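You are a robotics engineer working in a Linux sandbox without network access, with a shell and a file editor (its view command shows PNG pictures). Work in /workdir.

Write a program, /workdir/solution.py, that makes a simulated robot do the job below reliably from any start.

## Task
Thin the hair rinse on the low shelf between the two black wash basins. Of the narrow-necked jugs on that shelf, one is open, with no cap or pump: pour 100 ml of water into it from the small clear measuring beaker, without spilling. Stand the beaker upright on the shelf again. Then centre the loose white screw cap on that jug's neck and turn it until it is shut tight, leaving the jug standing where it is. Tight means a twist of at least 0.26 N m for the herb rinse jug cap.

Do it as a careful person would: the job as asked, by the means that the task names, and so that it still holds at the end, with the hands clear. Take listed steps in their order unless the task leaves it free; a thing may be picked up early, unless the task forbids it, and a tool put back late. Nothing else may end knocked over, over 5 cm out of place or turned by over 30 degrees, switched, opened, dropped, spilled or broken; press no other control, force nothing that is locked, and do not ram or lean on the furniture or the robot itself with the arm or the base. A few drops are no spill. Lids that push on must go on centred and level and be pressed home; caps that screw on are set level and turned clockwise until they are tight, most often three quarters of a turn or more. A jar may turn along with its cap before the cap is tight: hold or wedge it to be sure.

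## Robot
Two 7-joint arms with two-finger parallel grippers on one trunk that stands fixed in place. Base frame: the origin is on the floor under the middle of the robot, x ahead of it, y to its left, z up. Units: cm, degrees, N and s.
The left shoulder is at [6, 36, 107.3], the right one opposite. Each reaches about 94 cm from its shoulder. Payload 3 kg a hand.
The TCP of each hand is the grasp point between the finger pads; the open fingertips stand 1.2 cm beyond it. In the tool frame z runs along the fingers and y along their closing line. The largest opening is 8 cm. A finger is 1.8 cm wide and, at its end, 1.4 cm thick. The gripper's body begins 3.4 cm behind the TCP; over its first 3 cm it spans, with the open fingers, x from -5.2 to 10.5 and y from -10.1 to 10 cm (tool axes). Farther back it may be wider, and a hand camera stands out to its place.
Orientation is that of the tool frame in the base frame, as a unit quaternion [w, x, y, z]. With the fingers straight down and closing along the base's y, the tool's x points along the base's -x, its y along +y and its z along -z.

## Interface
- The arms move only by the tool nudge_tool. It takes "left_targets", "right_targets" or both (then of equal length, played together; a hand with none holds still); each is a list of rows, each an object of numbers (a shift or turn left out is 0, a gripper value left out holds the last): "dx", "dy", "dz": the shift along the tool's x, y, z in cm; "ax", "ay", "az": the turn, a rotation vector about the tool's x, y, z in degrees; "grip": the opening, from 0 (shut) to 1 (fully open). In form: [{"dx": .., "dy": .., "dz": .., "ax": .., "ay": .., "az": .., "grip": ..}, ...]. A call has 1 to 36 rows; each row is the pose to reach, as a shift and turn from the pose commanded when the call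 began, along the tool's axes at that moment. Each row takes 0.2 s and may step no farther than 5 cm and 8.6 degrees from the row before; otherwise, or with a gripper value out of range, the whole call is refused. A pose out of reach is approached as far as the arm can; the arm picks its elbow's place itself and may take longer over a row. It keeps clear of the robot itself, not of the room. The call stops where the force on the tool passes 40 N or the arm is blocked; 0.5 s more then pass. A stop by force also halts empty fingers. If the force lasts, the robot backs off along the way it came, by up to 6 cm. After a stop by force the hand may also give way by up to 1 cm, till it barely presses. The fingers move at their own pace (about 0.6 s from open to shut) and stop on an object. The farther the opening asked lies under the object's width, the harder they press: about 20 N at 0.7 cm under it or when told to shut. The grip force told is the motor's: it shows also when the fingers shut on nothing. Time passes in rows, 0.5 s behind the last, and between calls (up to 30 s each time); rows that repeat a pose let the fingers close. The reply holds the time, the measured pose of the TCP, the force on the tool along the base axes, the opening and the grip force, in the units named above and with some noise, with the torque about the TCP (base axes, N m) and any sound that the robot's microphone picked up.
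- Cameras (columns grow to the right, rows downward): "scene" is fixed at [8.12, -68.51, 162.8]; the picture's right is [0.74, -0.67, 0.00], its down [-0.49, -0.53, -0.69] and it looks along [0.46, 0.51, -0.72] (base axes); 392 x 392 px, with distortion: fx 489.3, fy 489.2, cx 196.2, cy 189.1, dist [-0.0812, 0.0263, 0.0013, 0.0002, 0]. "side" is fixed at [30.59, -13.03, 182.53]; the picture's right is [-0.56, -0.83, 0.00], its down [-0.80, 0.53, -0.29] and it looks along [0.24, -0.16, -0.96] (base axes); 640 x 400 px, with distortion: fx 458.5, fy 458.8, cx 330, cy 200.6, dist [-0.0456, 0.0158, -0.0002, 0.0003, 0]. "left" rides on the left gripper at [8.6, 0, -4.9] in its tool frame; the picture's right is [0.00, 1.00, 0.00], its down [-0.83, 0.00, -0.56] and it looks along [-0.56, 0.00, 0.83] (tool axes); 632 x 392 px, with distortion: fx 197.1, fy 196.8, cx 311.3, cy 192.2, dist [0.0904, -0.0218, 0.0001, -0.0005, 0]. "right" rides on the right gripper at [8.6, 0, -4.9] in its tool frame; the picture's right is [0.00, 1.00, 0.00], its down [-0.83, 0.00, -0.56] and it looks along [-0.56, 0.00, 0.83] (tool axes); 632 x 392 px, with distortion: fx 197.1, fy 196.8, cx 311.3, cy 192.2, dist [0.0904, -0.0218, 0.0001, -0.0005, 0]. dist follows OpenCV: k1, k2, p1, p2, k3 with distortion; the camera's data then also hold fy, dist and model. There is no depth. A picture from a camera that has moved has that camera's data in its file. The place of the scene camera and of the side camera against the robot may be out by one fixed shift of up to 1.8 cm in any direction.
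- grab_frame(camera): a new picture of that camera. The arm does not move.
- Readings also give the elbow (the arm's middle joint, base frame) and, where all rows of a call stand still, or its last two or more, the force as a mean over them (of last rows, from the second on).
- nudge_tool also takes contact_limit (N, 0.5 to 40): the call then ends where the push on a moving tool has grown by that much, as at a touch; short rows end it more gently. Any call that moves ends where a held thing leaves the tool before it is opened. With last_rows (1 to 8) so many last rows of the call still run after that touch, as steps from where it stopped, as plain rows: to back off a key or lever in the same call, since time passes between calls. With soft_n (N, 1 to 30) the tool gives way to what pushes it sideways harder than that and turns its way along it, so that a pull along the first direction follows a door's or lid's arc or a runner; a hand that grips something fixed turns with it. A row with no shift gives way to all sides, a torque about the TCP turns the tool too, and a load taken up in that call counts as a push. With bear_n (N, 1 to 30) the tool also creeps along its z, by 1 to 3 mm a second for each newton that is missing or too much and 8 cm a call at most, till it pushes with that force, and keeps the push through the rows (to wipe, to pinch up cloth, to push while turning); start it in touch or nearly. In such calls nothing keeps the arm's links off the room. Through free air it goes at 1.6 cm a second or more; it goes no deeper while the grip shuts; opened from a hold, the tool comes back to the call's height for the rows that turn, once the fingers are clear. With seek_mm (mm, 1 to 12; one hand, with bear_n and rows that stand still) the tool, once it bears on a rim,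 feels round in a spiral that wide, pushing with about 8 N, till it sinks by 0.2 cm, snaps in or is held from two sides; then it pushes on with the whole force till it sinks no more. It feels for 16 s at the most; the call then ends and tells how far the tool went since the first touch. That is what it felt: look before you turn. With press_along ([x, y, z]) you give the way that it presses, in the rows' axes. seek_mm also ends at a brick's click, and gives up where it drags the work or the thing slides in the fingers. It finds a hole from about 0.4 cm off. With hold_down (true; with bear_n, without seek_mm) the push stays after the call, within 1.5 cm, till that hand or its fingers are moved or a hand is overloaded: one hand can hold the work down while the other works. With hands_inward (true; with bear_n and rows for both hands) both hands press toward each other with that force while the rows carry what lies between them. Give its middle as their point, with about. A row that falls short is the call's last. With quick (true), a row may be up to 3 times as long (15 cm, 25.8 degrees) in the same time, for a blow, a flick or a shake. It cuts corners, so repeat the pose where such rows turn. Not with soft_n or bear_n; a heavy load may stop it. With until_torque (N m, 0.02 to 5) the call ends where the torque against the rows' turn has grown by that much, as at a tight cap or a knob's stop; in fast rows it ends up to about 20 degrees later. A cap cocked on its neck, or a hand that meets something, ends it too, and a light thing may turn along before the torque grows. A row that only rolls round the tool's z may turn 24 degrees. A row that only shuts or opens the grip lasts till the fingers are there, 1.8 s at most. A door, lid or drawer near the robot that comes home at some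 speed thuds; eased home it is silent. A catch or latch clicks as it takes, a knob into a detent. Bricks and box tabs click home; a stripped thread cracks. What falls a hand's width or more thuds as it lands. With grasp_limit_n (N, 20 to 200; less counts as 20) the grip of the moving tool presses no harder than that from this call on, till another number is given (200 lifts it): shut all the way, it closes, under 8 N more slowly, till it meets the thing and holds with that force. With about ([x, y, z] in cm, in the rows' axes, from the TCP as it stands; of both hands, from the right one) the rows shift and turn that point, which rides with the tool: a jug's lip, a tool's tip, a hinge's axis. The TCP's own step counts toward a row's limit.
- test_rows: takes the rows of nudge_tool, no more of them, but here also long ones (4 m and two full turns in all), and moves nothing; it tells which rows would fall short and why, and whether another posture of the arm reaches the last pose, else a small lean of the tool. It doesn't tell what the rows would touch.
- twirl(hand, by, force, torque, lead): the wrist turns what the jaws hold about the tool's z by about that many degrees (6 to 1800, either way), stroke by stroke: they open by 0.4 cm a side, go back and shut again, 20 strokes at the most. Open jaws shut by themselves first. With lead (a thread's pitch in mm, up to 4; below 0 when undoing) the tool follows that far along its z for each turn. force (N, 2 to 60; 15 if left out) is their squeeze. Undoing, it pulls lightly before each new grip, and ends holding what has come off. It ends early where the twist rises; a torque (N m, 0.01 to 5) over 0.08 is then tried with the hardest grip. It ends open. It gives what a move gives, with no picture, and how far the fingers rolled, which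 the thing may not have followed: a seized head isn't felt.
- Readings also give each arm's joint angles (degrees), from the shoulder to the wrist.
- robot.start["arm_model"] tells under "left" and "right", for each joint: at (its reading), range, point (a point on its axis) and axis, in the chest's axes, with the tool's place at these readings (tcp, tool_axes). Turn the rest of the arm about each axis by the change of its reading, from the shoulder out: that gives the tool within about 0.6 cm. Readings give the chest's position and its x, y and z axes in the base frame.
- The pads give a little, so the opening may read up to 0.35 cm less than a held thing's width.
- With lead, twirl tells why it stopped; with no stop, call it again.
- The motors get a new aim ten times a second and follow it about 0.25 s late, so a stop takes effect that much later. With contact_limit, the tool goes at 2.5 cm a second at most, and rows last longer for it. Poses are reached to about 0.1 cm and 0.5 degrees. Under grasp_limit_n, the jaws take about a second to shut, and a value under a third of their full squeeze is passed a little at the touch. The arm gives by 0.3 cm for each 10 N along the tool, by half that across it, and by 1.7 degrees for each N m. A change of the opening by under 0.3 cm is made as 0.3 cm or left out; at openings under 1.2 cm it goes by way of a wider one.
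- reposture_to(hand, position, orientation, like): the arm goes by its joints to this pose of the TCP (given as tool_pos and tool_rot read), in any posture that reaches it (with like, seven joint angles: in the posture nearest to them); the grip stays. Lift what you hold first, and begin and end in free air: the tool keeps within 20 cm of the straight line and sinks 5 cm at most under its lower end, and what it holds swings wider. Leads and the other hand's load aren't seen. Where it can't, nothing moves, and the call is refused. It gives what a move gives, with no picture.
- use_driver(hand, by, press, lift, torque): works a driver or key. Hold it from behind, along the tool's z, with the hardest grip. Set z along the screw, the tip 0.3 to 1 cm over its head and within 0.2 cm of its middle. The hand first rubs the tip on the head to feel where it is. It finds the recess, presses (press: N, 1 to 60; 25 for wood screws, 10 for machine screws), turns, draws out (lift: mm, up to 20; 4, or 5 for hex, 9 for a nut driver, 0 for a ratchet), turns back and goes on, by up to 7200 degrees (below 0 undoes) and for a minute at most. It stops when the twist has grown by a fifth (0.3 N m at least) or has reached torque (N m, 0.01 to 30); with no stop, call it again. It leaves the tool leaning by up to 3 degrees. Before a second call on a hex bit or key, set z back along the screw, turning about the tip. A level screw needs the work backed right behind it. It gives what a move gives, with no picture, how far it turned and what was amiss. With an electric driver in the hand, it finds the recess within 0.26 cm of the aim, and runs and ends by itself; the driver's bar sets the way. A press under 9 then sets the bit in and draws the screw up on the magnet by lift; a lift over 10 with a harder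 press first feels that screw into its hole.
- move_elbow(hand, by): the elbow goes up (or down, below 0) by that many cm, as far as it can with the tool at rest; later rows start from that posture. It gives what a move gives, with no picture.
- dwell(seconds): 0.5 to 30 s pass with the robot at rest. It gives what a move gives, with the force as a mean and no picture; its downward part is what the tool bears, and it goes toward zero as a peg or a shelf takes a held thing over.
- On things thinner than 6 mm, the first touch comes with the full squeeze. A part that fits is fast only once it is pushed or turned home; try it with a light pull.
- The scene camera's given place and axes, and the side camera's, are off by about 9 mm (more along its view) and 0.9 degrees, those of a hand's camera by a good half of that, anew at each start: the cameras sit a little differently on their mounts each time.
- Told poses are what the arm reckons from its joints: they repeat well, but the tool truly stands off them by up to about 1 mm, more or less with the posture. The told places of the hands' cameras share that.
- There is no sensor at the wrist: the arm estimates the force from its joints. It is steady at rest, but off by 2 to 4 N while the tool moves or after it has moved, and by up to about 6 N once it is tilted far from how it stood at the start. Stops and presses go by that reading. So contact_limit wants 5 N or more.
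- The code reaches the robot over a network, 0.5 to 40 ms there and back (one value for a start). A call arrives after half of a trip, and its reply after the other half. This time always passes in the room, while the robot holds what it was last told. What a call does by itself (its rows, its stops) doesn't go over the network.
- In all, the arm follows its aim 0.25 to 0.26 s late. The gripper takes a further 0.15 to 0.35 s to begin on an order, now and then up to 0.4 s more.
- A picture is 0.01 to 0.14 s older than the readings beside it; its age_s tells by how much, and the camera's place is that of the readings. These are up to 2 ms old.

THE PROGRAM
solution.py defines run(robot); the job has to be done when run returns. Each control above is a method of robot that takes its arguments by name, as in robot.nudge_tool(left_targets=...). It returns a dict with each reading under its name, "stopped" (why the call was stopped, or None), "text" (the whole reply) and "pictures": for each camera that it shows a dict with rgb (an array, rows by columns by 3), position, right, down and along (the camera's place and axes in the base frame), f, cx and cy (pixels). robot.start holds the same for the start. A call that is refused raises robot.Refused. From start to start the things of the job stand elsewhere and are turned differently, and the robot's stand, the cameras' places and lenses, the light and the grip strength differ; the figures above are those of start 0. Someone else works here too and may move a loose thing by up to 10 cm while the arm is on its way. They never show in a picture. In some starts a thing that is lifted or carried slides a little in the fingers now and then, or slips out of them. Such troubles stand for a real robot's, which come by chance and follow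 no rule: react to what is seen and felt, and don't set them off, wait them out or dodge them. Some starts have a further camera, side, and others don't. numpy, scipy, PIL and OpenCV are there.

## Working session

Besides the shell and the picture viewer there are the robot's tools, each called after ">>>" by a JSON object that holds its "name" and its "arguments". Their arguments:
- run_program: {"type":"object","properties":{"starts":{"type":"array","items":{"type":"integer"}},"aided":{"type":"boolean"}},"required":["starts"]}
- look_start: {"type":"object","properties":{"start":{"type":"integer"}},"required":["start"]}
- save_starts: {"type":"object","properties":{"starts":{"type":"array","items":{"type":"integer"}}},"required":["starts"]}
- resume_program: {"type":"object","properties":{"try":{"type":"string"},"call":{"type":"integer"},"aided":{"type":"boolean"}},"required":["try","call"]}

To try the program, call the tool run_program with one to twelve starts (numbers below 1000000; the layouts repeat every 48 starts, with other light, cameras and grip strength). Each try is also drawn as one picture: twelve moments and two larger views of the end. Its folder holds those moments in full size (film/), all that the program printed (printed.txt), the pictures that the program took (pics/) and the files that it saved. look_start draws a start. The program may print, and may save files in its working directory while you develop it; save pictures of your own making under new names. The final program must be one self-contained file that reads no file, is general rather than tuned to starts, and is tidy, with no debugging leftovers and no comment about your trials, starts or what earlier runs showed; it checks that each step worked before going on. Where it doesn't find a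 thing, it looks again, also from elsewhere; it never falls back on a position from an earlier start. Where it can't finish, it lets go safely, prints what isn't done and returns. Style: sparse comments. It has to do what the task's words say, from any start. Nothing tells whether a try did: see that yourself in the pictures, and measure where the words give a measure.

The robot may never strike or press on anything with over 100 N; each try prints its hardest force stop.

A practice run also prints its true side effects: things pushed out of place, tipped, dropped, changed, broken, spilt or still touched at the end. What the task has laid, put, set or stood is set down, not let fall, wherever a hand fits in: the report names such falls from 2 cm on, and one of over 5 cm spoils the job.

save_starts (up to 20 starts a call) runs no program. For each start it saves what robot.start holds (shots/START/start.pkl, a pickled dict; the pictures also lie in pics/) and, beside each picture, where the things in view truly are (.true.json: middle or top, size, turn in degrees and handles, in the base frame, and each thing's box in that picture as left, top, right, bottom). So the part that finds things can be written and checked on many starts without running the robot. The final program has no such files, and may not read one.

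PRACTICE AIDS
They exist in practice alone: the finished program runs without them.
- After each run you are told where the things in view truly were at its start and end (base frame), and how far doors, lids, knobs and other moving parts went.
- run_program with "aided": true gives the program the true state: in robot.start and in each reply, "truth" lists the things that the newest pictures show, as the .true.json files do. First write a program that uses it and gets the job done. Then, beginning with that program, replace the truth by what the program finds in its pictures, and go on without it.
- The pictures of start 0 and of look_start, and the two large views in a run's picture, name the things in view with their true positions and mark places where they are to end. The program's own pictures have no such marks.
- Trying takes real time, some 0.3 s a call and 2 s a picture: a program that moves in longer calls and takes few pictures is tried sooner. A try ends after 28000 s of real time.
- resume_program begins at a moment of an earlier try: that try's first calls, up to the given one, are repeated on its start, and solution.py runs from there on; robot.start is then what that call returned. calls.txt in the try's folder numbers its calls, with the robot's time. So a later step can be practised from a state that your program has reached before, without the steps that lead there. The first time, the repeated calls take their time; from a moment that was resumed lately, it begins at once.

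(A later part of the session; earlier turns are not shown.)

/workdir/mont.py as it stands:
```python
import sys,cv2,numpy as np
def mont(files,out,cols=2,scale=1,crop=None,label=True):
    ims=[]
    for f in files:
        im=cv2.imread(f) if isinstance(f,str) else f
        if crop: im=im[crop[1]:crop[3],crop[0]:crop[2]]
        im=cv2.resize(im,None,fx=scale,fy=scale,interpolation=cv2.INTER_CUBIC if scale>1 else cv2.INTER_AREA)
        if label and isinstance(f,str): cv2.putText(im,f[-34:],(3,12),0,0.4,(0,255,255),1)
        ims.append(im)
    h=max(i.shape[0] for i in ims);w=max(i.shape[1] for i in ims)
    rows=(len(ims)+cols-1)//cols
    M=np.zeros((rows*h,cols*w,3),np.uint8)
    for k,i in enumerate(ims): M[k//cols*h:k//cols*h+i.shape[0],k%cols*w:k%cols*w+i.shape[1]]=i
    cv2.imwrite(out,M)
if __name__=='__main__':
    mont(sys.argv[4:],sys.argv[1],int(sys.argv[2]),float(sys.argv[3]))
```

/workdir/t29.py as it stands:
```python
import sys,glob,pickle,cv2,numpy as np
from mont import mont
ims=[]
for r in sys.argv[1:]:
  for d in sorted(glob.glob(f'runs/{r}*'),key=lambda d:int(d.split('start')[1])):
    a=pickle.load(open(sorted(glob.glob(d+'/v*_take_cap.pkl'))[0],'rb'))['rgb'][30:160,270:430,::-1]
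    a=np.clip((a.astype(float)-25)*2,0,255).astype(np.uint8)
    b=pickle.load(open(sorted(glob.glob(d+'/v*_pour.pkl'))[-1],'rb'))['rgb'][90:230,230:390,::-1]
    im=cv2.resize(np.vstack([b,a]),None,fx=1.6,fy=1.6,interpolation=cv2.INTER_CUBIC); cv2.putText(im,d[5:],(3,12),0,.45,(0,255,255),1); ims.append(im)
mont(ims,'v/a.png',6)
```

>>> {"name": "run_program", "arguments": {"starts": [122,123,124,125,126,127,128,129,130,131,132,133], "aided": true}}

```text
start 122: the program ran to its end; ended at 280 s after 197 calls; force stops 0; side effects: none; picture: runs/051_start122/film.png
truly, at the start (base frame, cm): measuring beaker middle [63.2, -14.9, 70.5], turned 116.0 degrees; herb rinse jug middle [77.4, -30.8, 78.9], turned -94.0 degrees; shampoo shelf top [73.0, -27.0, 65.5], turned -90.0 degrees; shampoo pump middle [80.2, -6.2, 100.0], slid to -0.0 (shut 0.0, open 1.8); blue shampoo jug cap middle [77.5, -42.4, 91.7], turned -94.0 degrees; yellow scrub sponge middle [85.5, -27.8, 124.8]; left bowl tap knob middle [77.5, 12.2, 93.0], turned to 0.0 degrees (shut 0.0, open 90.0); detangler jug cap middle [77.5, -18.8, 91.7], turned -98.0 degrees
truly, at the end (base frame, cm): measuring beaker middle [63.2, -12.7, 70.5], turned 108.0 degrees; herb rinse jug middle [77.6, -30.6, 78.9], turned -108.0 degrees; shampoo shelf top [73.0, -27.0, 65.5], turned -90.0 degrees; herb rinse jug cap middle [77.7, -30.6, 91.7], turned 42.0 degrees; detangler jug cap middle [77.5, -18.8, 91.7], turned -98.0 degrees; blue shampoo jug cap middle [77.5, -42.4, 91.7], turned -94.0 degrees; shampoo pump middle [80.2, -6.2, 100.0], slid to -0.0 (shut 0.0, open 1.8); detangler jug middle [77.4, -18.9, 78.9], turned -98.0 degrees; blue shampoo jug middle [77.4, -42.5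, 78.9], turned -94.0 degrees; frosted mixing jar middle [63.8, -46.5, 76.5], turned -90.0 degrees; yellow scrub sponge middle [85.5, -27.8, 124.8]; shampoo pump jug middle [81.8, -4.9, 81.1], turned -52.0 degrees; drain hair strainer middle [62.3, -3.7, 67.2], turned -90.0 degrees
truly, parts that move: shampoo pump slides from 0 (shut) to 18 (open) mm: -0 at the start, -0 to -0 on the way, -0 at the end; left bowl tap knob turns from 0 (shut) to 90 (open) degrees: 0 at the start, 0 to 0 on the way, 0 at the end
Poured 98 ml.
The cap is tight.

start 123: the program ran to its end; ended at 215 s after 146 calls; force stops 0; side effects: none; picture: runs/051_start123/film.png
truly, at the start (base frame, cm): measuring beaker middle [59.1, -25.5, 70.5], turned 45.0 degrees; herb rinse jug middle [72.4, -35.8, 78.9], turned -94.0 degrees; shampoo shelf top [68.0, -32.0, 65.5], turned -90.0 degrees; shampoo pump middle [75.2, -11.2, 100.0], slid to -0.0 (shut 0.0, open 1.8); yellow scrub sponge middle [80.5, -32.8, 124.8]; left bowl tap knob middle [72.5, 7.2, 93.0], turned to 0.0 degrees (shut 0.0, open 90.0); detangler jug cap middle [72.5, -23.8, 91.7], turned -98.0 degrees
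truly, at the end (base frame, cm): measuring beaker middle [58.1, -17.7, 70.5], turned 65.0 degrees; herb rinse jug middle [72.8, -35.9, 78.9], turned -104.0 degrees; shampoo shelf top [68.0, -32.0, 65.5], turned -90.0 degrees; herb rinse jug cap middle [72.9, -35.8, 91.7], turned 45.0 degrees; blue shampoo jug cap middle [72.5, -47.4, 91.7], turned -94.0 degrees; detangler jug cap middle [72.5, -23.8, 91.7], turned -98.0 degrees; shampoo pump middle [75.2, -11.2, 100.0], slid to -0.0 (shut 0.0, open 1.8); detangler jug middle [72.4, -23.9, 78.9], turned -98.0 degrees; blue shampoo jug middle [72.4, -47.5, 78.9], turned -94.0 degrees; frosted mixing jar middle [58.8, -51.5, 76.5], turned -90.0 degrees; yellow scrub sponge middle [80.5, -32.8, 124.8]; shampoo pump jug middle [76.8, -9.9, 81.1], turned -52.0 degrees; drain hair strainer middle [57.3, -8.7, 67.2], turned -90.0 degrees
truly, parts that move: shampoo pump slides from 0 (shut) to 18 (open) mm: -0 at the start, -0 to -0 on the way, -0 at the end; left bowl tap knob turns from 0 (shut) to 90 (open) degrees: 0 at the start, 0 to 0 on the way, 0 at the end
Poured 104 ml.
The cap is tight.

start 124: the program ran to its end; ended at 211 s after 147 calls; force stops 0; side effects: none; picture: runs/051_start124/film.png
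truly, at the start (base frame, cm): measuring beaker middle [58.5, -12.9, 70.5], turned 85.0 degrees; herb rinse jug middle [72.4, -30.8, 78.9], turned -94.0 degrees; shampoo shelf top [68.0, -27.0, 65.5], turned -90.0 degrees; shampoo pump middle [75.2, -6.2, 100.0], slid to -0.0 (shut 0.0, open 1.8); yellow scrub sponge middle [80.5, -27.8, 124.8]; left bowl tap knob middle [72.5, 12.2, 93.0], turned to 0.0 degrees (shut 0.0, open 90.0); detangler jug cap middle [72.5, -18.8, 91.7], turned -98.0 degrees; blue shampoo jug cap middle [72.5, -42.4, 91.7], turned -94.0 degrees
truly, at the end (base frame, cm): measuring beaker middle [58.0, -12.7, 70.5], turned 84.0 degrees; herb rinse jug middle [72.6, -30.6, 78.9], turned -99.0 degrees; shampoo shelf top [68.0, -27.0, 65.5], turned -90.0 degrees; herb rinse jug cap middle [72.7, -30.5, 91.7], turned 51.0 degrees; detangler jug cap middle [72.5, -18.8, 91.7], turned -98.0 degrees; blue shampoo jug cap middle [72.5, -42.4, 91.7], turned -94.0 degrees; shampoo pump middle [75.2, -6.2, 100.0], slid to -0.0 (shut 0.0, open 1.8); detangler jug middle [72.4, -18.9, 78.9], turned -98.0 degrees; blue shampoo jug middle [72.4, -42.5, 78.9], turned -94.0 degrees; yellow scrub sponge middle [80.5, -27.8, 124.8]; frosted mixing jar middle [58.8, -46.5, 76.5], turned -90.0 degrees; shampoo pump jug middle [76.8, -5.0, 81.1], turned -52.0 degrees; drain hair strainer middle [57.3, -3.7, 67.2], turned -90.0 degrees
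truly, parts that move: shampoo pump slides from 0 (shut) to 18 (open) mm: -0 at the start, -0 to -0 on the way, -0 at the end; left bowl tap knob turns from 0 (shut) to 90 (open) degrees: 0 at the start, 0 to 0 on the way, 0 at the end
Poured 102 ml.
The cap is tight.

start 125: the program ran to its end; ended at 210 s after 144 calls; force stops 0; side effects: none; picture: runs/051_start125/film.png
truly, at the start (base frame, cm): measuring beaker middle [59.7, -20.9, 70.5], turned 133.0 degrees; herb rinse jug middle [72.4, -30.8, 78.9], turned -94.0 degrees; shampoo shelf top [68.0, -27.0, 65.5], turned -90.0 degrees; shampoo pump middle [75.2, -6.2, 100.0], slid to -0.0 (shut 0.0, open 1.8); left bowl tap knob middle [72.5, 12.2, 93.0], turned to 0.0 degrees (shut 0.0, open 90.0); yellow scrub sponge middle [80.5, -27.8, 124.8]; detangler jug cap middle [72.5, -18.8, 91.7], turned -98.0 degrees
truly, at the end (base frame, cm): measuring beaker middle [58.1, -12.6, 70.5], turned 146.0 degrees; herb rinse jug middle [72.8, -30.6, 78.9], turned -108.0 degrees; shampoo shelf top [68.0, -27.0, 65.5], turned -90.0 degrees; herb rinse jug cap middle [72.9, -30.5, 91.7], turned 54.0 degrees; detangler jug cap middle [72.5, -18.8, 91.7], turned -98.0 degrees; blue shampoo jug cap middle [72.5, -42.4, 91.7], turned -94.0 degrees; shampoo pump middle [75.2, -6.2, 100.0], slid to -0.0 (shut 0.0, open 1.8); detangler jug middle [72.4, -18.9, 78.9], turned -98.0 degrees; blue shampoo jug middle [72.4, -42.5, 78.9], turned -94.0 degrees; frosted mixing jar middle [58.8, -46.5, 76.5], turned -90.0 degrees; yellow scrub sponge middle [80.5, -27.8, 124.8]; shampoo pump jug middle [76.8, -4.9, 81.1], turned -52.0 degrees; drain hair strainer middle [57.3, -3.7, 67.2],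 turned -90.0 degrees
truly, parts that move: shampoo pump slides from 0 (shut) to 18 (open) mm: -0 at the start, -0 to -0 on the way, -0 at the end; left bowl tap knob turns from 0 (shut) to 90 (open) degrees: 0 at the start, 0 to 0 on the way, 0 at the end
Poured 96 ml.
The cap is tight.

start 126: the program ran to its end; ended at 205 s after 142 calls; force stops 0; side effects: none; picture: runs/051_start126/film.png
truly, at the start (base frame, cm): measuring beaker middle [56.8, -14.1, 70.5], turned 12.0 degrees; herb rinse jug middle [72.4, -30.8, 78.9], turned -94.0 degrees; shampoo shelf top [68.0, -27.0, 65.5], turned -90.0 degrees; shampoo pump middle [75.2, -6.2, 100.0], slid to -0.0 (shut 0.0, open 1.8); left bowl tap knob middle [72.5, 12.2, 93.0], turned to 0.0 degrees (shut 0.0, open 90.0); detangler jug cap middle [72.5, -18.8, 91.7], turned -98.0 degrees; yellow scrub sponge middle [80.5, -27.8, 124.8]; blue shampoo jug cap middle [72.5, -42.4, 91.7], turned -94.0 degrees
truly, at the end (base frame, cm): measuring beaker middle [56.8, -11.4, 70.5], turned 43.0 degrees; herb rinse jug middle [72.6, -30.6, 78.9], turned -98.0 degrees; shampoo shelf top [68.0, -27.0, 65.5], turned -90.0 degrees; herb rinse jug cap middle [72.7, -30.5, 91.7], turned 63.0 degrees; detangler jug cap middle [72.5, -18.8, 91.7], turned -98.0 degrees; blue shampoo jug cap middle [72.5, -42.4, 91.7], turned -94.0 degrees; shampoo pump middle [75.2, -6.2, 100.0], slid to -0.0 (shut 0.0, open 1.8); detangler jug middle [72.4, -18.9, 78.9], turned -98.0 degrees; blue shampoo jug middle [72.4, -42.5, 78.9], turned -94.0 degrees; frosted mixing jar middle [58.8, -46.5, 76.5], turned -90.0 degrees; yellow scrub sponge middle [80.5, -27.8, 124.8]; shampoo pump jug middle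 [76.8, -5.0, 81.1], turned -52.0 degrees; drain hair strainer middle [57.3, -3.7, 67.2], turned -90.0 degrees
truly, parts that move: shampoo pump slides from 0 (shut) to 18 (open) mm: -0 at the start, -0 to -0 on the way, -0 at the end; left bowl tap knob turns from 0 (shut) to 90 (open) degrees: 0 at the start, 0 to 0 on the way, 0 at the end
Poured 96 ml.
The cap is tight.

start 127: the program ran to its end; ended at 214 s after 148 calls; force stops 0; side effects: none; picture: runs/051_start127/film.png
truly, at the start (base frame, cm): measuring beaker middle [59.2, -13.6, 70.5], turned -16.0 degrees; herb rinse jug middle [72.4, -30.8, 78.9], turned -94.0 degrees; shampoo shelf top [68.0, -27.0, 65.5], turned -90.0 degrees; shampoo pump middle [75.2, -6.2, 100.0], slid to -0.0 (shut 0.0, open 1.8); left bowl tap knob middle [72.5, 12.2, 93.0], turned to 0.0 degrees (shut 0.0, open 90.0); yellow scrub sponge middle [80.5, -27.8, 124.8]; detangler jug cap middle [72.5, -18.8, 91.7], turned -98.0 degrees; blue shampoo jug cap middle [72.5, -42.4, 91.7], turned -94.0 degrees
truly, at the end (base frame, cm): measuring beaker middle [58.2, -12.6, 70.5], turned -3.0 degrees; herb rinse jug middle [72.7, -30.8, 78.9], turned -101.0 degrees; shampoo shelf top [68.0, -27.0, 65.5], turned -90.0 degrees; herb rinse jug cap middle [72.8, -30.7, 91.7], turned 37.0 degrees; blue shampoo jug cap middle [72.5, -42.4, 91.7], turned -94.0 degrees; detangler jug cap middle [72.5, -18.8, 91.7], turned -98.0 degrees; shampoo pump middle [75.2, -6.2, 100.0], slid to -0.0 (shut 0.0, open 1.8); detangler jug middle [72.4, -18.9, 78.9], turned -98.0 degrees; blue shampoo jug middle [72.4, -42.5, 78.9], turned -94.0 degrees; frosted mixing jar middle [58.8, -46.5, 76.5], turned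 -90.0 degrees; yellow scrub sponge middle [80.5, -27.8, 124.8]; shampoo pump jug middle [76.8, -5.0, 81.1], turned -52.0 degrees; drain hair strainer middle [57.3, -3.7, 67.2], turned -90.0 degrees
truly, parts that move: shampoo pump slides from 0 (shut) to 18 (open) mm: -0 at the start, -0 to -0 on the way, -0 at the end; left bowl tap knob turns from 0 (shut) to 90 (open) degrees: 0 at the start, 0 to 0 on the way, 0 at the end
Poured 102 ml.
The cap is tight.

start 128: the program ran to its end; ended at 212 s after 147 calls; force stops 0; side effects: none; picture: runs/051_start128/film.png
truly, at the start (base frame, cm): measuring beaker middle [55.4, -15.8, 70.5], turned -112.0 degrees; herb rinse jug middle [67.4, -31.6, 78.9], turned -94.0 degrees; shampoo shelf top [63.0, -27.0, 65.5], turned -90.0 degrees; shampoo pump middle [70.2, -7.0, 100.0], slid to -0.0 (shut 0.0, open 1.8); yellow scrub sponge middle [75.5, -27.8, 124.8]; detangler jug cap middle [67.5, -19.6, 91.7], turned -98.0 degrees; left bowl tap knob middle [67.5, 12.2, 93.0], turned to 0.0 degrees (shut 0.0, open 90.0); blue shampoo jug cap middle [67.5, -43.2, 91.7], turned -94.0 degrees
truly, at the end (base frame, cm): measuring beaker middle [52.9, -13.4, 70.5], turned -123.0 degrees; herb rinse jug middle [67.5, -31.4, 78.9], turned -96.0 degrees; shampoo shelf top [63.0, -27.0, 65.5], turned -90.0 degrees; herb rinse jug cap middle [67.6, -31.3, 91.7], turned 54.0 degrees; detangler jug cap middle [67.5, -19.6, 91.7], turned -98.0 degrees; blue shampoo jug cap middle [67.5, -43.2, 91.7], turned -94.0 degrees; shampoo pump middle [70.2, -7.0, 100.0], slid to -0.0 (shut 0.0, open 1.8); detangler jug middle [67.4, -19.7, 78.9], turned -98.0 degrees; blue shampoo jug middle [67.4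, -43.3, 78.9], turned -94.0 degrees; frosted mixing jar middle [53.8, -47.3, 76.5], turned -90.0 degrees; yellow scrub sponge middle [75.5, -27.8, 124.8]; shampoo pump jug middle [71.8, -5.7, 81.1], turned -52.0 degrees; left bowl tap knob middle [67.5, 12.2, 93.0], turned to 0.0 degrees (shut 0.0, open 90.0); drain hair strainer middle [52.3, -4.5, 67.2], turned -90.0 degrees
truly, parts that move: shampoo pump slides from 0 (shut) to 18 (open) mm: -0 at the start, -0 to -0 on the way, -0 at the end; left bowl tap knob turns from 0 (shut) to 90 (open) degrees: 0 at the start, 0 to 0 on the way, 0 at the end
Poured 103 ml.
The cap is tight.

start 129: the program ran to its end; ended at 210 s after 143 calls; force stops 0; side effects: none; picture: runs/051_start129/film.png
truly, at the start (base frame, cm): measuring beaker middle [57.9, -15.2, 70.5], turned -134.0 degrees; herb rinse jug middle [72.4, -30.8, 78.9], turned -94.0 degrees; shampoo shelf top [68.0, -27.0, 65.5], turned -90.0 degrees; yellow scrub sponge middle [80.5, -27.8, 124.8]
truly, at the end (base frame, cm): measuring beaker middle [58.1, -12.7, 70.5], turned -123.0 degrees; herb rinse jug middle [72.5, -30.7, 78.9], turned -105.0 degrees; shampoo shelf top [68.0, -27.0, 65.5], turned -90.0 degrees; herb rinse jug cap middle [72.6, -30.7, 91.7], turned 56.0 degrees; blue shampoo jug cap middle [72.5, -42.4, 91.7], turned -94.0 degrees; detangler jug cap middle [72.5, -18.8, 91.7], turned -98.0 degrees; shampoo pump middle [75.2, -6.2, 100.0], slid to -0.0 (shut 0.0, open 1.8); detangler jug middle [72.4, -18.9, 78.9], turned -98.0 degrees; blue shampoo jug middle [72.4, -42.5, 78.9], turned -94.0 degrees; frosted mixing jar middle [58.8, -46.5, 76.5], turned -90.0 degrees; yellow scrub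 sponge middle [80.5, -27.8, 124.8]; shampoo pump jug middle [76.8, -5.0, 81.1], turned -52.0 degrees; drain hair strainer middle [57.3, -3.7, 67.2], turned -90.0 degrees
truly, parts that move: shampoo pump slides from 0 (shut) to 18 (open) mm: -0 at the start, -0 to -0 on the way, -0 at the end; left bowl tap knob turns from 0 (shut) to 90 (open) degrees: 0 at the start, 0 to 0 on the way, 0 at the end
Poured 103 ml.
The cap is tight.

start 130: the program ran to its end; ended at 234 s after 167 calls; force stops 0; side effects: none; picture: runs/051_start130/film.png
truly, at the start (base frame, cm): measuring beaker middle [57.9, -19.6, 70.5], turned -115.0 degrees; herb rinse jug middle [72.4, -30.8, 78.9], turned -94.0 degrees; shampoo shelf top [68.0, -27.0, 65.5], turned -90.0 degrees; shampoo pump middle [75.2, -6.2, 100.0], slid to -0.0 (shut 0.0, open 1.8)
truly, at the end (base frame, cm): measuring beaker middle [58.2, -12.7, 70.5], turned -108.0 degrees; herb rinse jug middle [72.8, -30.7, 78.9], turned -106.0 degrees; shampoo shelf top [68.0, -27.0, 65.5], turned -90.0 degrees; herb rinse jug cap middle [72.9, -30.7, 91.7], turned 43.0 degrees; blue shampoo jug cap middle [72.5, -42.4, 91.7], turned -94.0 degrees; detangler jug cap middle [72.5, -18.8, 91.7], turned -98.0 degrees; shampoo pump middle [75.2, -6.2, 100.0], slid to -0.0 (shut 0.0, open 1.8); detangler jug middle [72.4, -18.9, 78.9], turned -98.0 degrees; blue shampoo jug middle [72.4, -42.5, 78.9], turned -94.0 degrees; frosted mixing jar middle [58.8, -46.5, 76.5], turned -90.0 degrees; yellow scrub sponge middle [80.5, -27.8, 124.8]; shampoo pump jug middle [76.8, -5.0, 81.1], turned -52.0 degrees; drain hair strainer middle [57.3, -3.7, 67.2], turned -90.0 degrees
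truly, parts that move: shampoo pump slides from 0 (shut) to 18 (open) mm: -0 at the start, -0 to -0 on the way, -0 at the end; left bowl tap knob turns from 0 (shut) to 90 (open) degrees: 0 at the start, 0 to 0 on the way, 0 at the end
Starting again: what was held slipped out of the fingers.
Poured 104 ml.
The cap is tight.

start 131: the program ran to its end; ended at 203 s after 141 calls; force stops 0; side effects: none; picture: runs/051_start131/film.png
truly, at the start (base frame, cm): measuring beaker middle [65.2, -18.2, 70.5], turned 101.0 degrees; herb rinse jug middle [77.4, -30.8, 78.9], turned -94.0 degrees; shampoo shelf top [73.0, -27.0, 65.5], turned -90.0 degrees; shampoo pump middle [80.2, -6.2, 100.0], slid to -0.0 (shut 0.0, open 1.8); left bowl tap knob middle [77.5, 12.2, 93.0], turned to 0.0 degrees (shut 0.0, open 90.0); yellow scrub sponge middle [85.5, -27.8, 124.8]
truly, at the end (base frame, cm): measuring beaker middle [63.0, -12.7, 70.5], turned 101.0 degrees; herb rinse jug middle [77.6, -30.5, 78.9], turned -100.0 degrees; shampoo shelf top [73.0, -27.0, 65.5], turned -90.0 degrees; herb rinse jug cap middle [77.7, -30.4, 91.7], turned 49.0 degrees; detangler jug cap middle [77.5, -18.8, 91.7], turned -98.0 degrees; blue shampoo jug cap middle [77.5, -42.4, 91.7], turned -94.0 degrees; shampoo pump middle [80.2, -6.2, 100.0], slid to -0.0 (shut 0.0, open 1.8); detangler jug middle [77.4, -18.9, 78.9], turned -98.0 degrees; blue shampoo jug middle [77.4, -42.5, 78.9], turned -94.0 degrees; frosted mixing jar middle [63.8, -46.5, 76.5], turned -90.0 degrees; yellow scrub sponge middle [85.5, -27.8, 124.8]; shampoo pump jug middle [81.8, -5.0, 81.1], turned -52.0 degrees; drain hair strainer middle [62.3, -3.7, 67.2], turned -90.0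 degrees
truly, parts that move: shampoo pump slides from 0 (shut) to 18 (open) mm: -0 at the start, -0 to -0 on the way, -0 at the end; left bowl tap knob turns from 0 (shut) to 90 (open) degrees: 0 at the start, 0 to 0 on the way, 0 at the end
Poured 102 ml.
The cap is tight.

start 132: the program ran to its end; ended at 207 s after 145 calls; force stops 0; side effects: none; picture: runs/051_start132/film.png
truly, at the start (base frame, cm): measuring beaker middle [64.7, -15.7, 70.5], turned -107.0 degrees; herb rinse jug middle [77.4, -30.8, 78.9], turned -94.0 degrees; shampoo shelf top [73.0, -27.0, 65.5], turned -90.0 degrees; shampoo pump middle [80.2, -6.2, 100.0], slid to -0.0 (shut 0.0, open 1.8); left bowl tap knob middle [77.5, 12.2, 93.0], turned to 0.0 degrees (shut 0.0, open 90.0); yellow scrub sponge middle [85.5, -27.8, 124.8]
truly, at the end (base frame, cm): measuring beaker middle [62.9, -12.7, 70.5], turned -107.0 degrees; herb rinse jug middle [77.5, -30.7, 78.9], turned -99.0 degrees; shampoo shelf top [73.0, -27.0, 65.5], turned -90.0 degrees; herb rinse jug cap middle [77.6, -30.6, 91.7], turned 50.0 degrees; blue shampoo jug cap middle [77.5, -42.4, 91.7], turned -94.0 degrees; detangler jug cap middle [77.5, -18.8, 91.7], turned -98.0 degrees; shampoo pump middle [80.2, -6.2, 100.0], slid to -0.0 (shut 0.0, open 1.8); detangler jug middle [77.4, -18.9, 78.9], turned -98.0 degrees; blue shampoo jug middle [77.4, -42.5, 78.9], turned -94.0 degrees; frosted mixing jar middle [63.8, -46.5, 76.5], turned -90.0 degrees; yellow scrub sponge middle [85.5, -27.8, 124.8]; shampoo pump jug middle [81.8, -4.9, 81.1], turned -52.0 degrees; drain hair strainer middle [62.3, -3.7, 67.2], turned -90.0 degrees
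truly, parts that move: shampoo pump slides from 0 (shut) to 18 (open) mm: -0 at the start, -0 to -0 on the way, -0 at the end; left bowl tap knob turns from 0 (shut) to 90 (open) degrees: 0 at the start, 0 to 0 on the way, 0 at the end
Poured 103 ml.
The cap is tight.

start 133: the program ran to its end; ended at 206 s after 142 calls; force stops 0; side effects: none; picture: runs/051_start133/film.png
truly, at the start (base frame, cm): measuring beaker middle [52.7, -12.7, 70.5], turned 156.0 degrees; herb rinse jug middle [67.4, -29.7, 78.9], turned -94.0 degrees; shampoo shelf top [63.0, -27.0, 65.5], turned -90.0 degrees; shampoo pump middle [70.2, -5.1, 100.0], slid to -0.0 (shut 0.0, open 1.8); left bowl tap knob middle [67.5, 12.2, 93.0], turned to 0.0 degrees (shut 0.0, open 90.0); yellow scrub sponge middle [75.5, -27.8, 124.8]; detangler jug cap middle [67.5, -17.7, 91.7], turned -98.0 degrees; blue shampoo jug cap middle [67.5, -41.3, 91.7], turned -94.0 degrees
truly, at the end (base frame, cm): measuring beaker middle [53.2, -13.3, 70.5], turned 159.0 degrees; herb rinse jug middle [67.7, -29.5, 78.9], turned -103.0 degrees; shampoo shelf top [63.0, -27.0, 65.5], turned -90.0 degrees; herb rinse jug cap middle [67.8, -29.5, 91.7], turned 87.0 degrees; blue shampoo jug cap middle [67.5, -41.3, 91.7], turned -94.0 degrees; detangler jug cap middle [67.5, -17.7, 91.7], turned -98.0 degrees; shampoo pump middle [70.2, -5.1, 100.0], slid to -0.0 (shut 0.0, open 1.8); detangler jug middle [67.4, -17.8, 78.9], turned -98.0 degrees; blue shampoo jug middle [67.4, -41.4, 78.9], turned -94.0 degrees; yellow scrub sponge middle [75.5, -27.8, 124.8]; frosted mixing jar middle [53.8, -45.4, 76.5], turned -90.0 degrees; shampoo pump jug middle [71.8, -3.8, 81.1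], turned -52.0 degrees; left bowl tap knob middle [67.5, 12.2, 93.0], turned to 0.0 degrees (shut 0.0, open 90.0); drain hair strainer middle [52.3, -2.6, 67.2], turned -90.0 degrees
truly, parts that move: shampoo pump slides from 0 (shut) to 18 (open) mm: -0 at the start, -0 to -0 on the way, -0 at the end; left bowl tap knob turns from 0 (shut) to 90 (open) degrees: 0 at the start, 0 to 0 on the way, 0 at the end
Poured 98 ml.
The cap is tight.
```

```bash
cd /workdir && python summ.py 051 | cut -c1-300; python t29.py 051
```

```text
051_start122 g39 slide -2.0 -0.2 s0.78 | d0.22 | P85.0/149 | d0.04 | P98.2/149 | t-0.19/0 | e-0.00/1 | cap -0.1 -0.5 1 s1.00 seat [0.12,0.00,0.63] | st63 61 M0.71 N | final [0.11,0.15,0.42] 0.41 | rel 269
051_start123 g38 slide 0.1 0.0 s0.73 | d0.00 | P103.6/150 | t-0.06/0 | e0.12/-0 | cap 0.2 -0.6 2 s1.00 seat [-0.01,-0.05,0.71] | st63 56 M-0.11 s | final [0.41,-0.05,0.49] 0.70 | rel 270
051_start124 g45 slide 0.1 -0.1 s0.83 | d0.02 | P102.2/138 | t-0.25/1 | e-0.05/1 | cap 0.1 -0.5 1 s1.05 seat [0.04,0.05,0.67] | st63 45 M-0.02 s | final [0.18,0.14,0.38] 1.06 | rel 269
051_start125 g25 slide 0.1 0.0 s0.74 | d0.02 | P96.0/150 | t-0.06/1 | e0.16/-0 | cap -0.1 -0.5 2 s0.97 seat [0.04,0.04,0.64] | st63 61 M0.50 N | final [0.39,0.08,0.45] 1.13 | rel 270
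051_start126 g22 slide -2.4 0.6 s0.91 | d-0.02 | P96.4/136 | t-0.12/1 | e0.06/-0 | cap 0.0 -0.4 2 s0.99 seat [0.05,0.04,0.69] | st63 47 M0.06 s | final [0.16,0.18,0.40] 0.95 | rel 270
051_start127 g30 slide 0.5 -0.1 s0.78 | d0.08 | P102.2/133 | t-0.04/0 | e0.16/-0 | cap 0.1 -0.7 2 s1.02 seat [0.07,-0.01,0.81] | st63 61 M0.83 N | final [0.21,0.09,0.41] 0.62 | rel 270
051_start128 g37 slide -0.1 0.1 s0.69 | d0.02 | P103.1/153 | t0.08/1 | e0.29/0 | cap 0.2 -0.4 1 s0.92 seat [0.05,-0.02,0.87] | st63 43 M0.10 s | final [0.09,0.18,0.41] 0.57 | rel 270
051_start129 g23 slide -0.1 -0.1 s0.74 | d-0.06 | P102.8/131 | t-0.13/0 | e0.04/0 | cap 0.3 -0.6 1 s1.02 seat [0.08,0.04,0.76] | st63 61 M0.68 N | final [-0.01,0.03,0.40] 0.57 | rel 270
051_start130 g36 slide -1.9 0.2 s0.69 | d0.05 | P103.5/147 | t0.04/1 | e0.24/0 | cap 0.2 -0.5 2 s1.03 seat [0.04,0.06,0.78] | st63 60 M0.14 s | final [0.32,-0.02,0.43] 0.92 | rel 270
051_start131 g22 slide -0.1 -0.1 s0.73 | d-0.09 | P101.6/150 | t-0.01/1 | e0.19/-0 | cap 0.2 -0.4 1 s0.97 seat [0.06,0.10,0.68] | st63 52 M0.08 s | final [0.17,0.23,0.41] 0.46 | rel 270
051_start132 g26 slide -0.1 0.1 s0.69 | d-0.06 | P102.8/133 | t-0.11/2 | e0.11/1 | cap 0.1 -0.5 2 s0.99 seat [-0.03,-0.04,0.67] | st63 57 M0.03 s | final [0.12,0.20,0.42] 0.58 | rel 270
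051_start133 g24 slide 0.1 -0.1 s0.64 | d0.07 | P97.8/136 | t-0.10/1 | e0.08/0 | cap 0.2 -0.6 2 s0.98 seat [0.07,0.03,0.69] | st63 54 M0.08 s | final [0.20,0.14,0.46] 1.04 | rel 269
```

View /workdir/v/a.png

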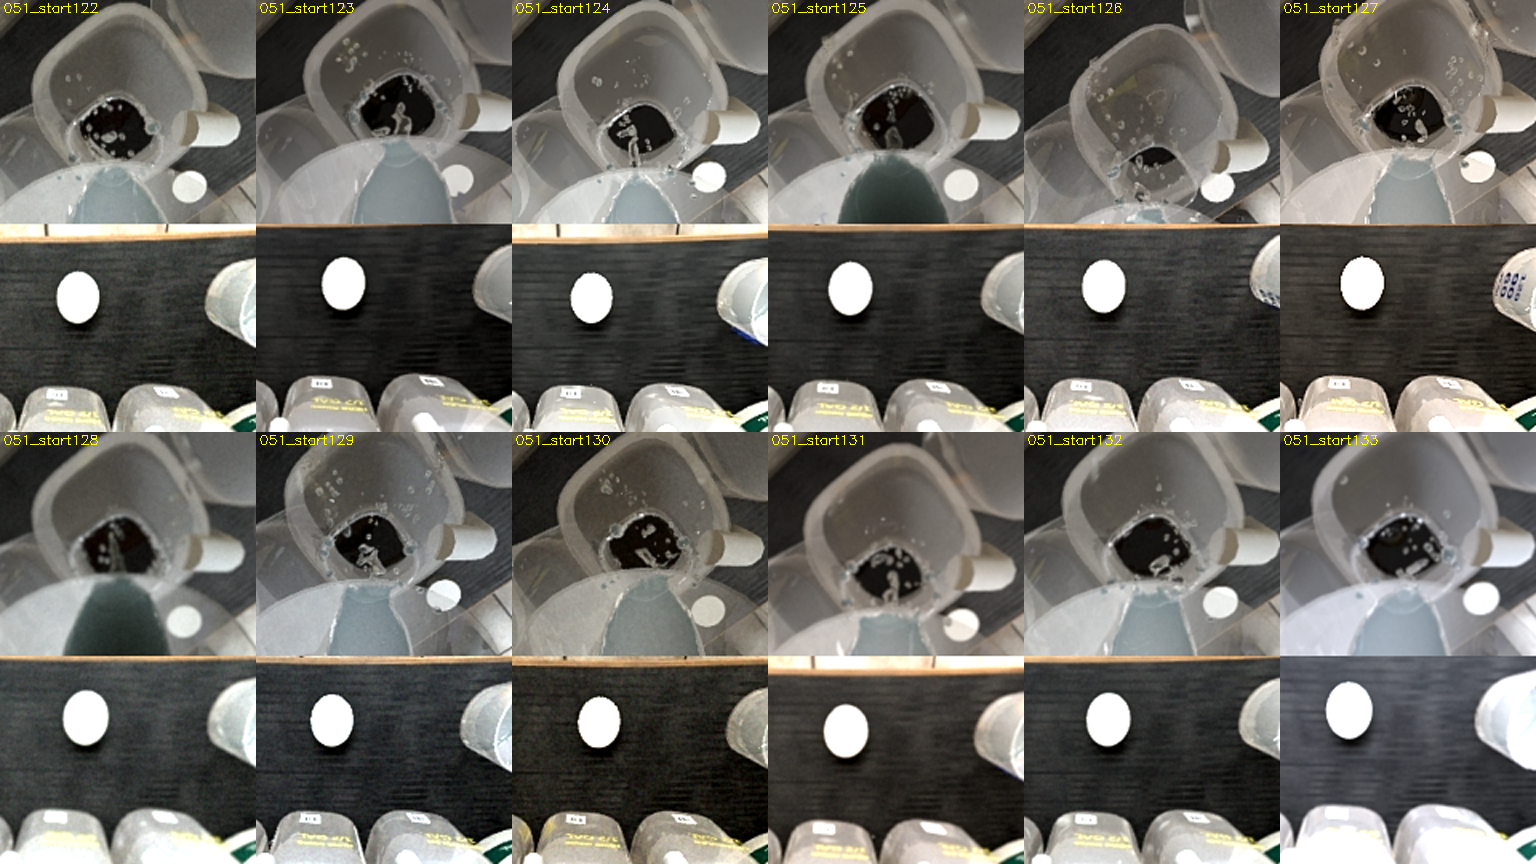

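```bash
cd /workdir; for r in 050_start79 050_start90 051_start122 051_start126 051_start130; do echo "== $r"; grep -E "^  \[[0-9]+ (pour|add_water|stand_beaker|withdraw)|^track|^POURED" runs/$r/log.txt | sed -E 's/ q=[^ ]*//; s/ J\[.*//; s/ g=[0-9.]+//; s/ t=[0-9.]+//' | tr '\n' ' ' | sed -E 's/  \[/\n/g' | awk 'NF{printf "%s z%s %s %s%s; ",substr($2,1,4),$4,$6,$7,($5=="POURED"?" P":"")}' | sed -E 's/B\[[^,]*,[^,]*,([^]]*)\]\/-?[0-9]+\//\1 T/g'; echo; done; grep -h "left the tool" runs/051_start130/nudges.txt | cut -c1-260
```

```text
== 050_start79
add_ z72.4 T0 [0.00,0.00] 1.19; pour z94.6 T26 [0.30,0.00] 0.97; pour z93.7 T41 [0.30,0.00] 0.89; pour z92.9 T45 [0.30,0.00] 0.89; pour z94.8 T73 [0.30,0.00] 0.84; stan z90.6 T8 [0.72,-0.08] 0.74; stan z72.9 T3 [0.66,-0.08] 1.09; stan z70.6 T1  ; stan z70.5 T0  ; stan z70.5 T0 93.89 of P; add_ z72.5 T0 [0.06,0.00] 1.13; pour z93.0 T29 [-1.68,0.08] 0.96; pour z94.0 T45 [-1.74,0.08] 0.96; pour z94.4 T66 [-1.74,0.08] 0.91; pour z95.1 T76 [-1.80,0.16] 0.99; stan z90.7 T13 [-1.74,0.08] 0.98; stan z73.0 T1 [-1.74,0.00] 1.13; stan z70.6 T1  ; stan z70.5 T0  ; stan z70.5 T0 104.98 of P; with z70.5 T0  ; 
== 050_start90
add_ z70.7 T4 [-1.98,0.00] 1.00; pour z94.6 T29 [-2.04,0.00] 0.76; pour z94.0 T42 [-1.98,0.00] 0.81; pour z93.2 T46 [-2.04,0.08] 0.76; pour z95.1 T74 [-1.92,0.08] 0.86; stan z90.6 T12 [-1.80,0.08] 0.86; stan z73.1 T2 [-1.92,0.08] 1.09; stan z70.6 T2  ; stan z70.6 T3  ; stan z70.5 T0 98.39 of P; with z70.5 T0  ; 
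== 051_start122
add_ z70.6 T1 [-2.04,-0.08] 1.19; pour z94.5 T28 [-2.04,-0.08] 0.93; pour z93.7 T39 [-1.86,0.00] 0.95; pour z92.8 T42 [-1.86,0.00] 1.01; pour z94.8 T71 [-1.86,0.00] 0.95; stan z90.4 T9 [-1.80,-0.16] 1.05; stan z72.9 T3 [-1.80,-0.16] 1.22; stan z70.7 T3  ; stan z70.5 T0  ; stan z70.5 T0 85.02 of P; add_ z72.5 T0 [0.00,0.00] 1.13; pour z94.5 T27 [0.06,0.00] 0.98; pour z93.8 T43 [0.06,-0.08] 0.82; pour z94.1 T63 [0.12,-0.08] 0.79; pour z94.8 T73 [0.12,-0.08] 0.78; stan z90.3 T11 [0.12,-0.08] 0.79; stan z72.9 T1 [0.06,-0.08] 1.18; stan z70.5 T1  ; stan z70.5 T0  ; stan z70.5 T0 98.29 of P; with z70.5 T0  ; 
== 051_start126
add_ z72.5 T0 [0.00,0.00] 1.24; pour z92.5 T28 [-2.34,0.08] 0.91; pour z94.0 T44 [-2.34,0.08] 1.02; pour z93.3 T50 [-2.34,0.08] 0.95; pour z95.1 T77 [-2.34,0.24] 1.09; stan z90.4 T11 [-2.34,0.24] 1.02; stan z73.1 T1 [-2.40,0.56] 1.07; stan z70.5 T1  ; stan z70.6 T2  ; stan z70.5 T0 96.45 of P; with z70.5 T0  ; 
== 051_start130
add_ z70.6 T2 [-1.92,-0.08] 1.23; with z70.5 T0  ; add_ z72.5 T1 [0.00,0.00] 0.90; pour z94.5 T28 [0.00,0.08] 0.87; pour z94.0 T42 [0.00,0.08] 0.84; pour z93.0 T45 [0.00,0.08] 0.87; pour z95.0 T75 [0.00,0.16] 0.72; stan z90.6 T12 [0.00,0.08] 0.69; stan z73.4 T1 [0.42,0.00] 0.91; stan z70.5 T1  ; stan z70.5 T0  ; stan z70.5 T0 103.56 of P; with z70.5 T0  ; 
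62.3 follow<_dev_follow n=24 grip=None p=[56.76, -19.6, 78.71] w=1.38 g=0.1 F=[1.8, 0.8, -0.4] M=[-0.07, 0.0, -0.37] ['stopped in row 4 (right hand): the held thing left the tool; the commanded pose is now the measured one']
```

```bash
cd /workdir && cat mk.sh && ./mk.sh final && wc solution.py && grep -nE "note\(|DEV|truth|pickle" solution.py; python -m py_compile solution.py && echo ok; python -m pyflakes solution.py 2>/dev/null
```

```text
#!/bin/bash
cd /workdir; cat src/a_base.py src/b_vision.py src/c_arm.py src/d_job.py > prog.py
if [ "$1" = final ]; then grep -v '# DEV$' prog.py > solution.py; else cat prog.py src/z_dev.py $1 > solution.py; fi
python -c "import solution"
  962  4980 43323 solution.py
ok
```

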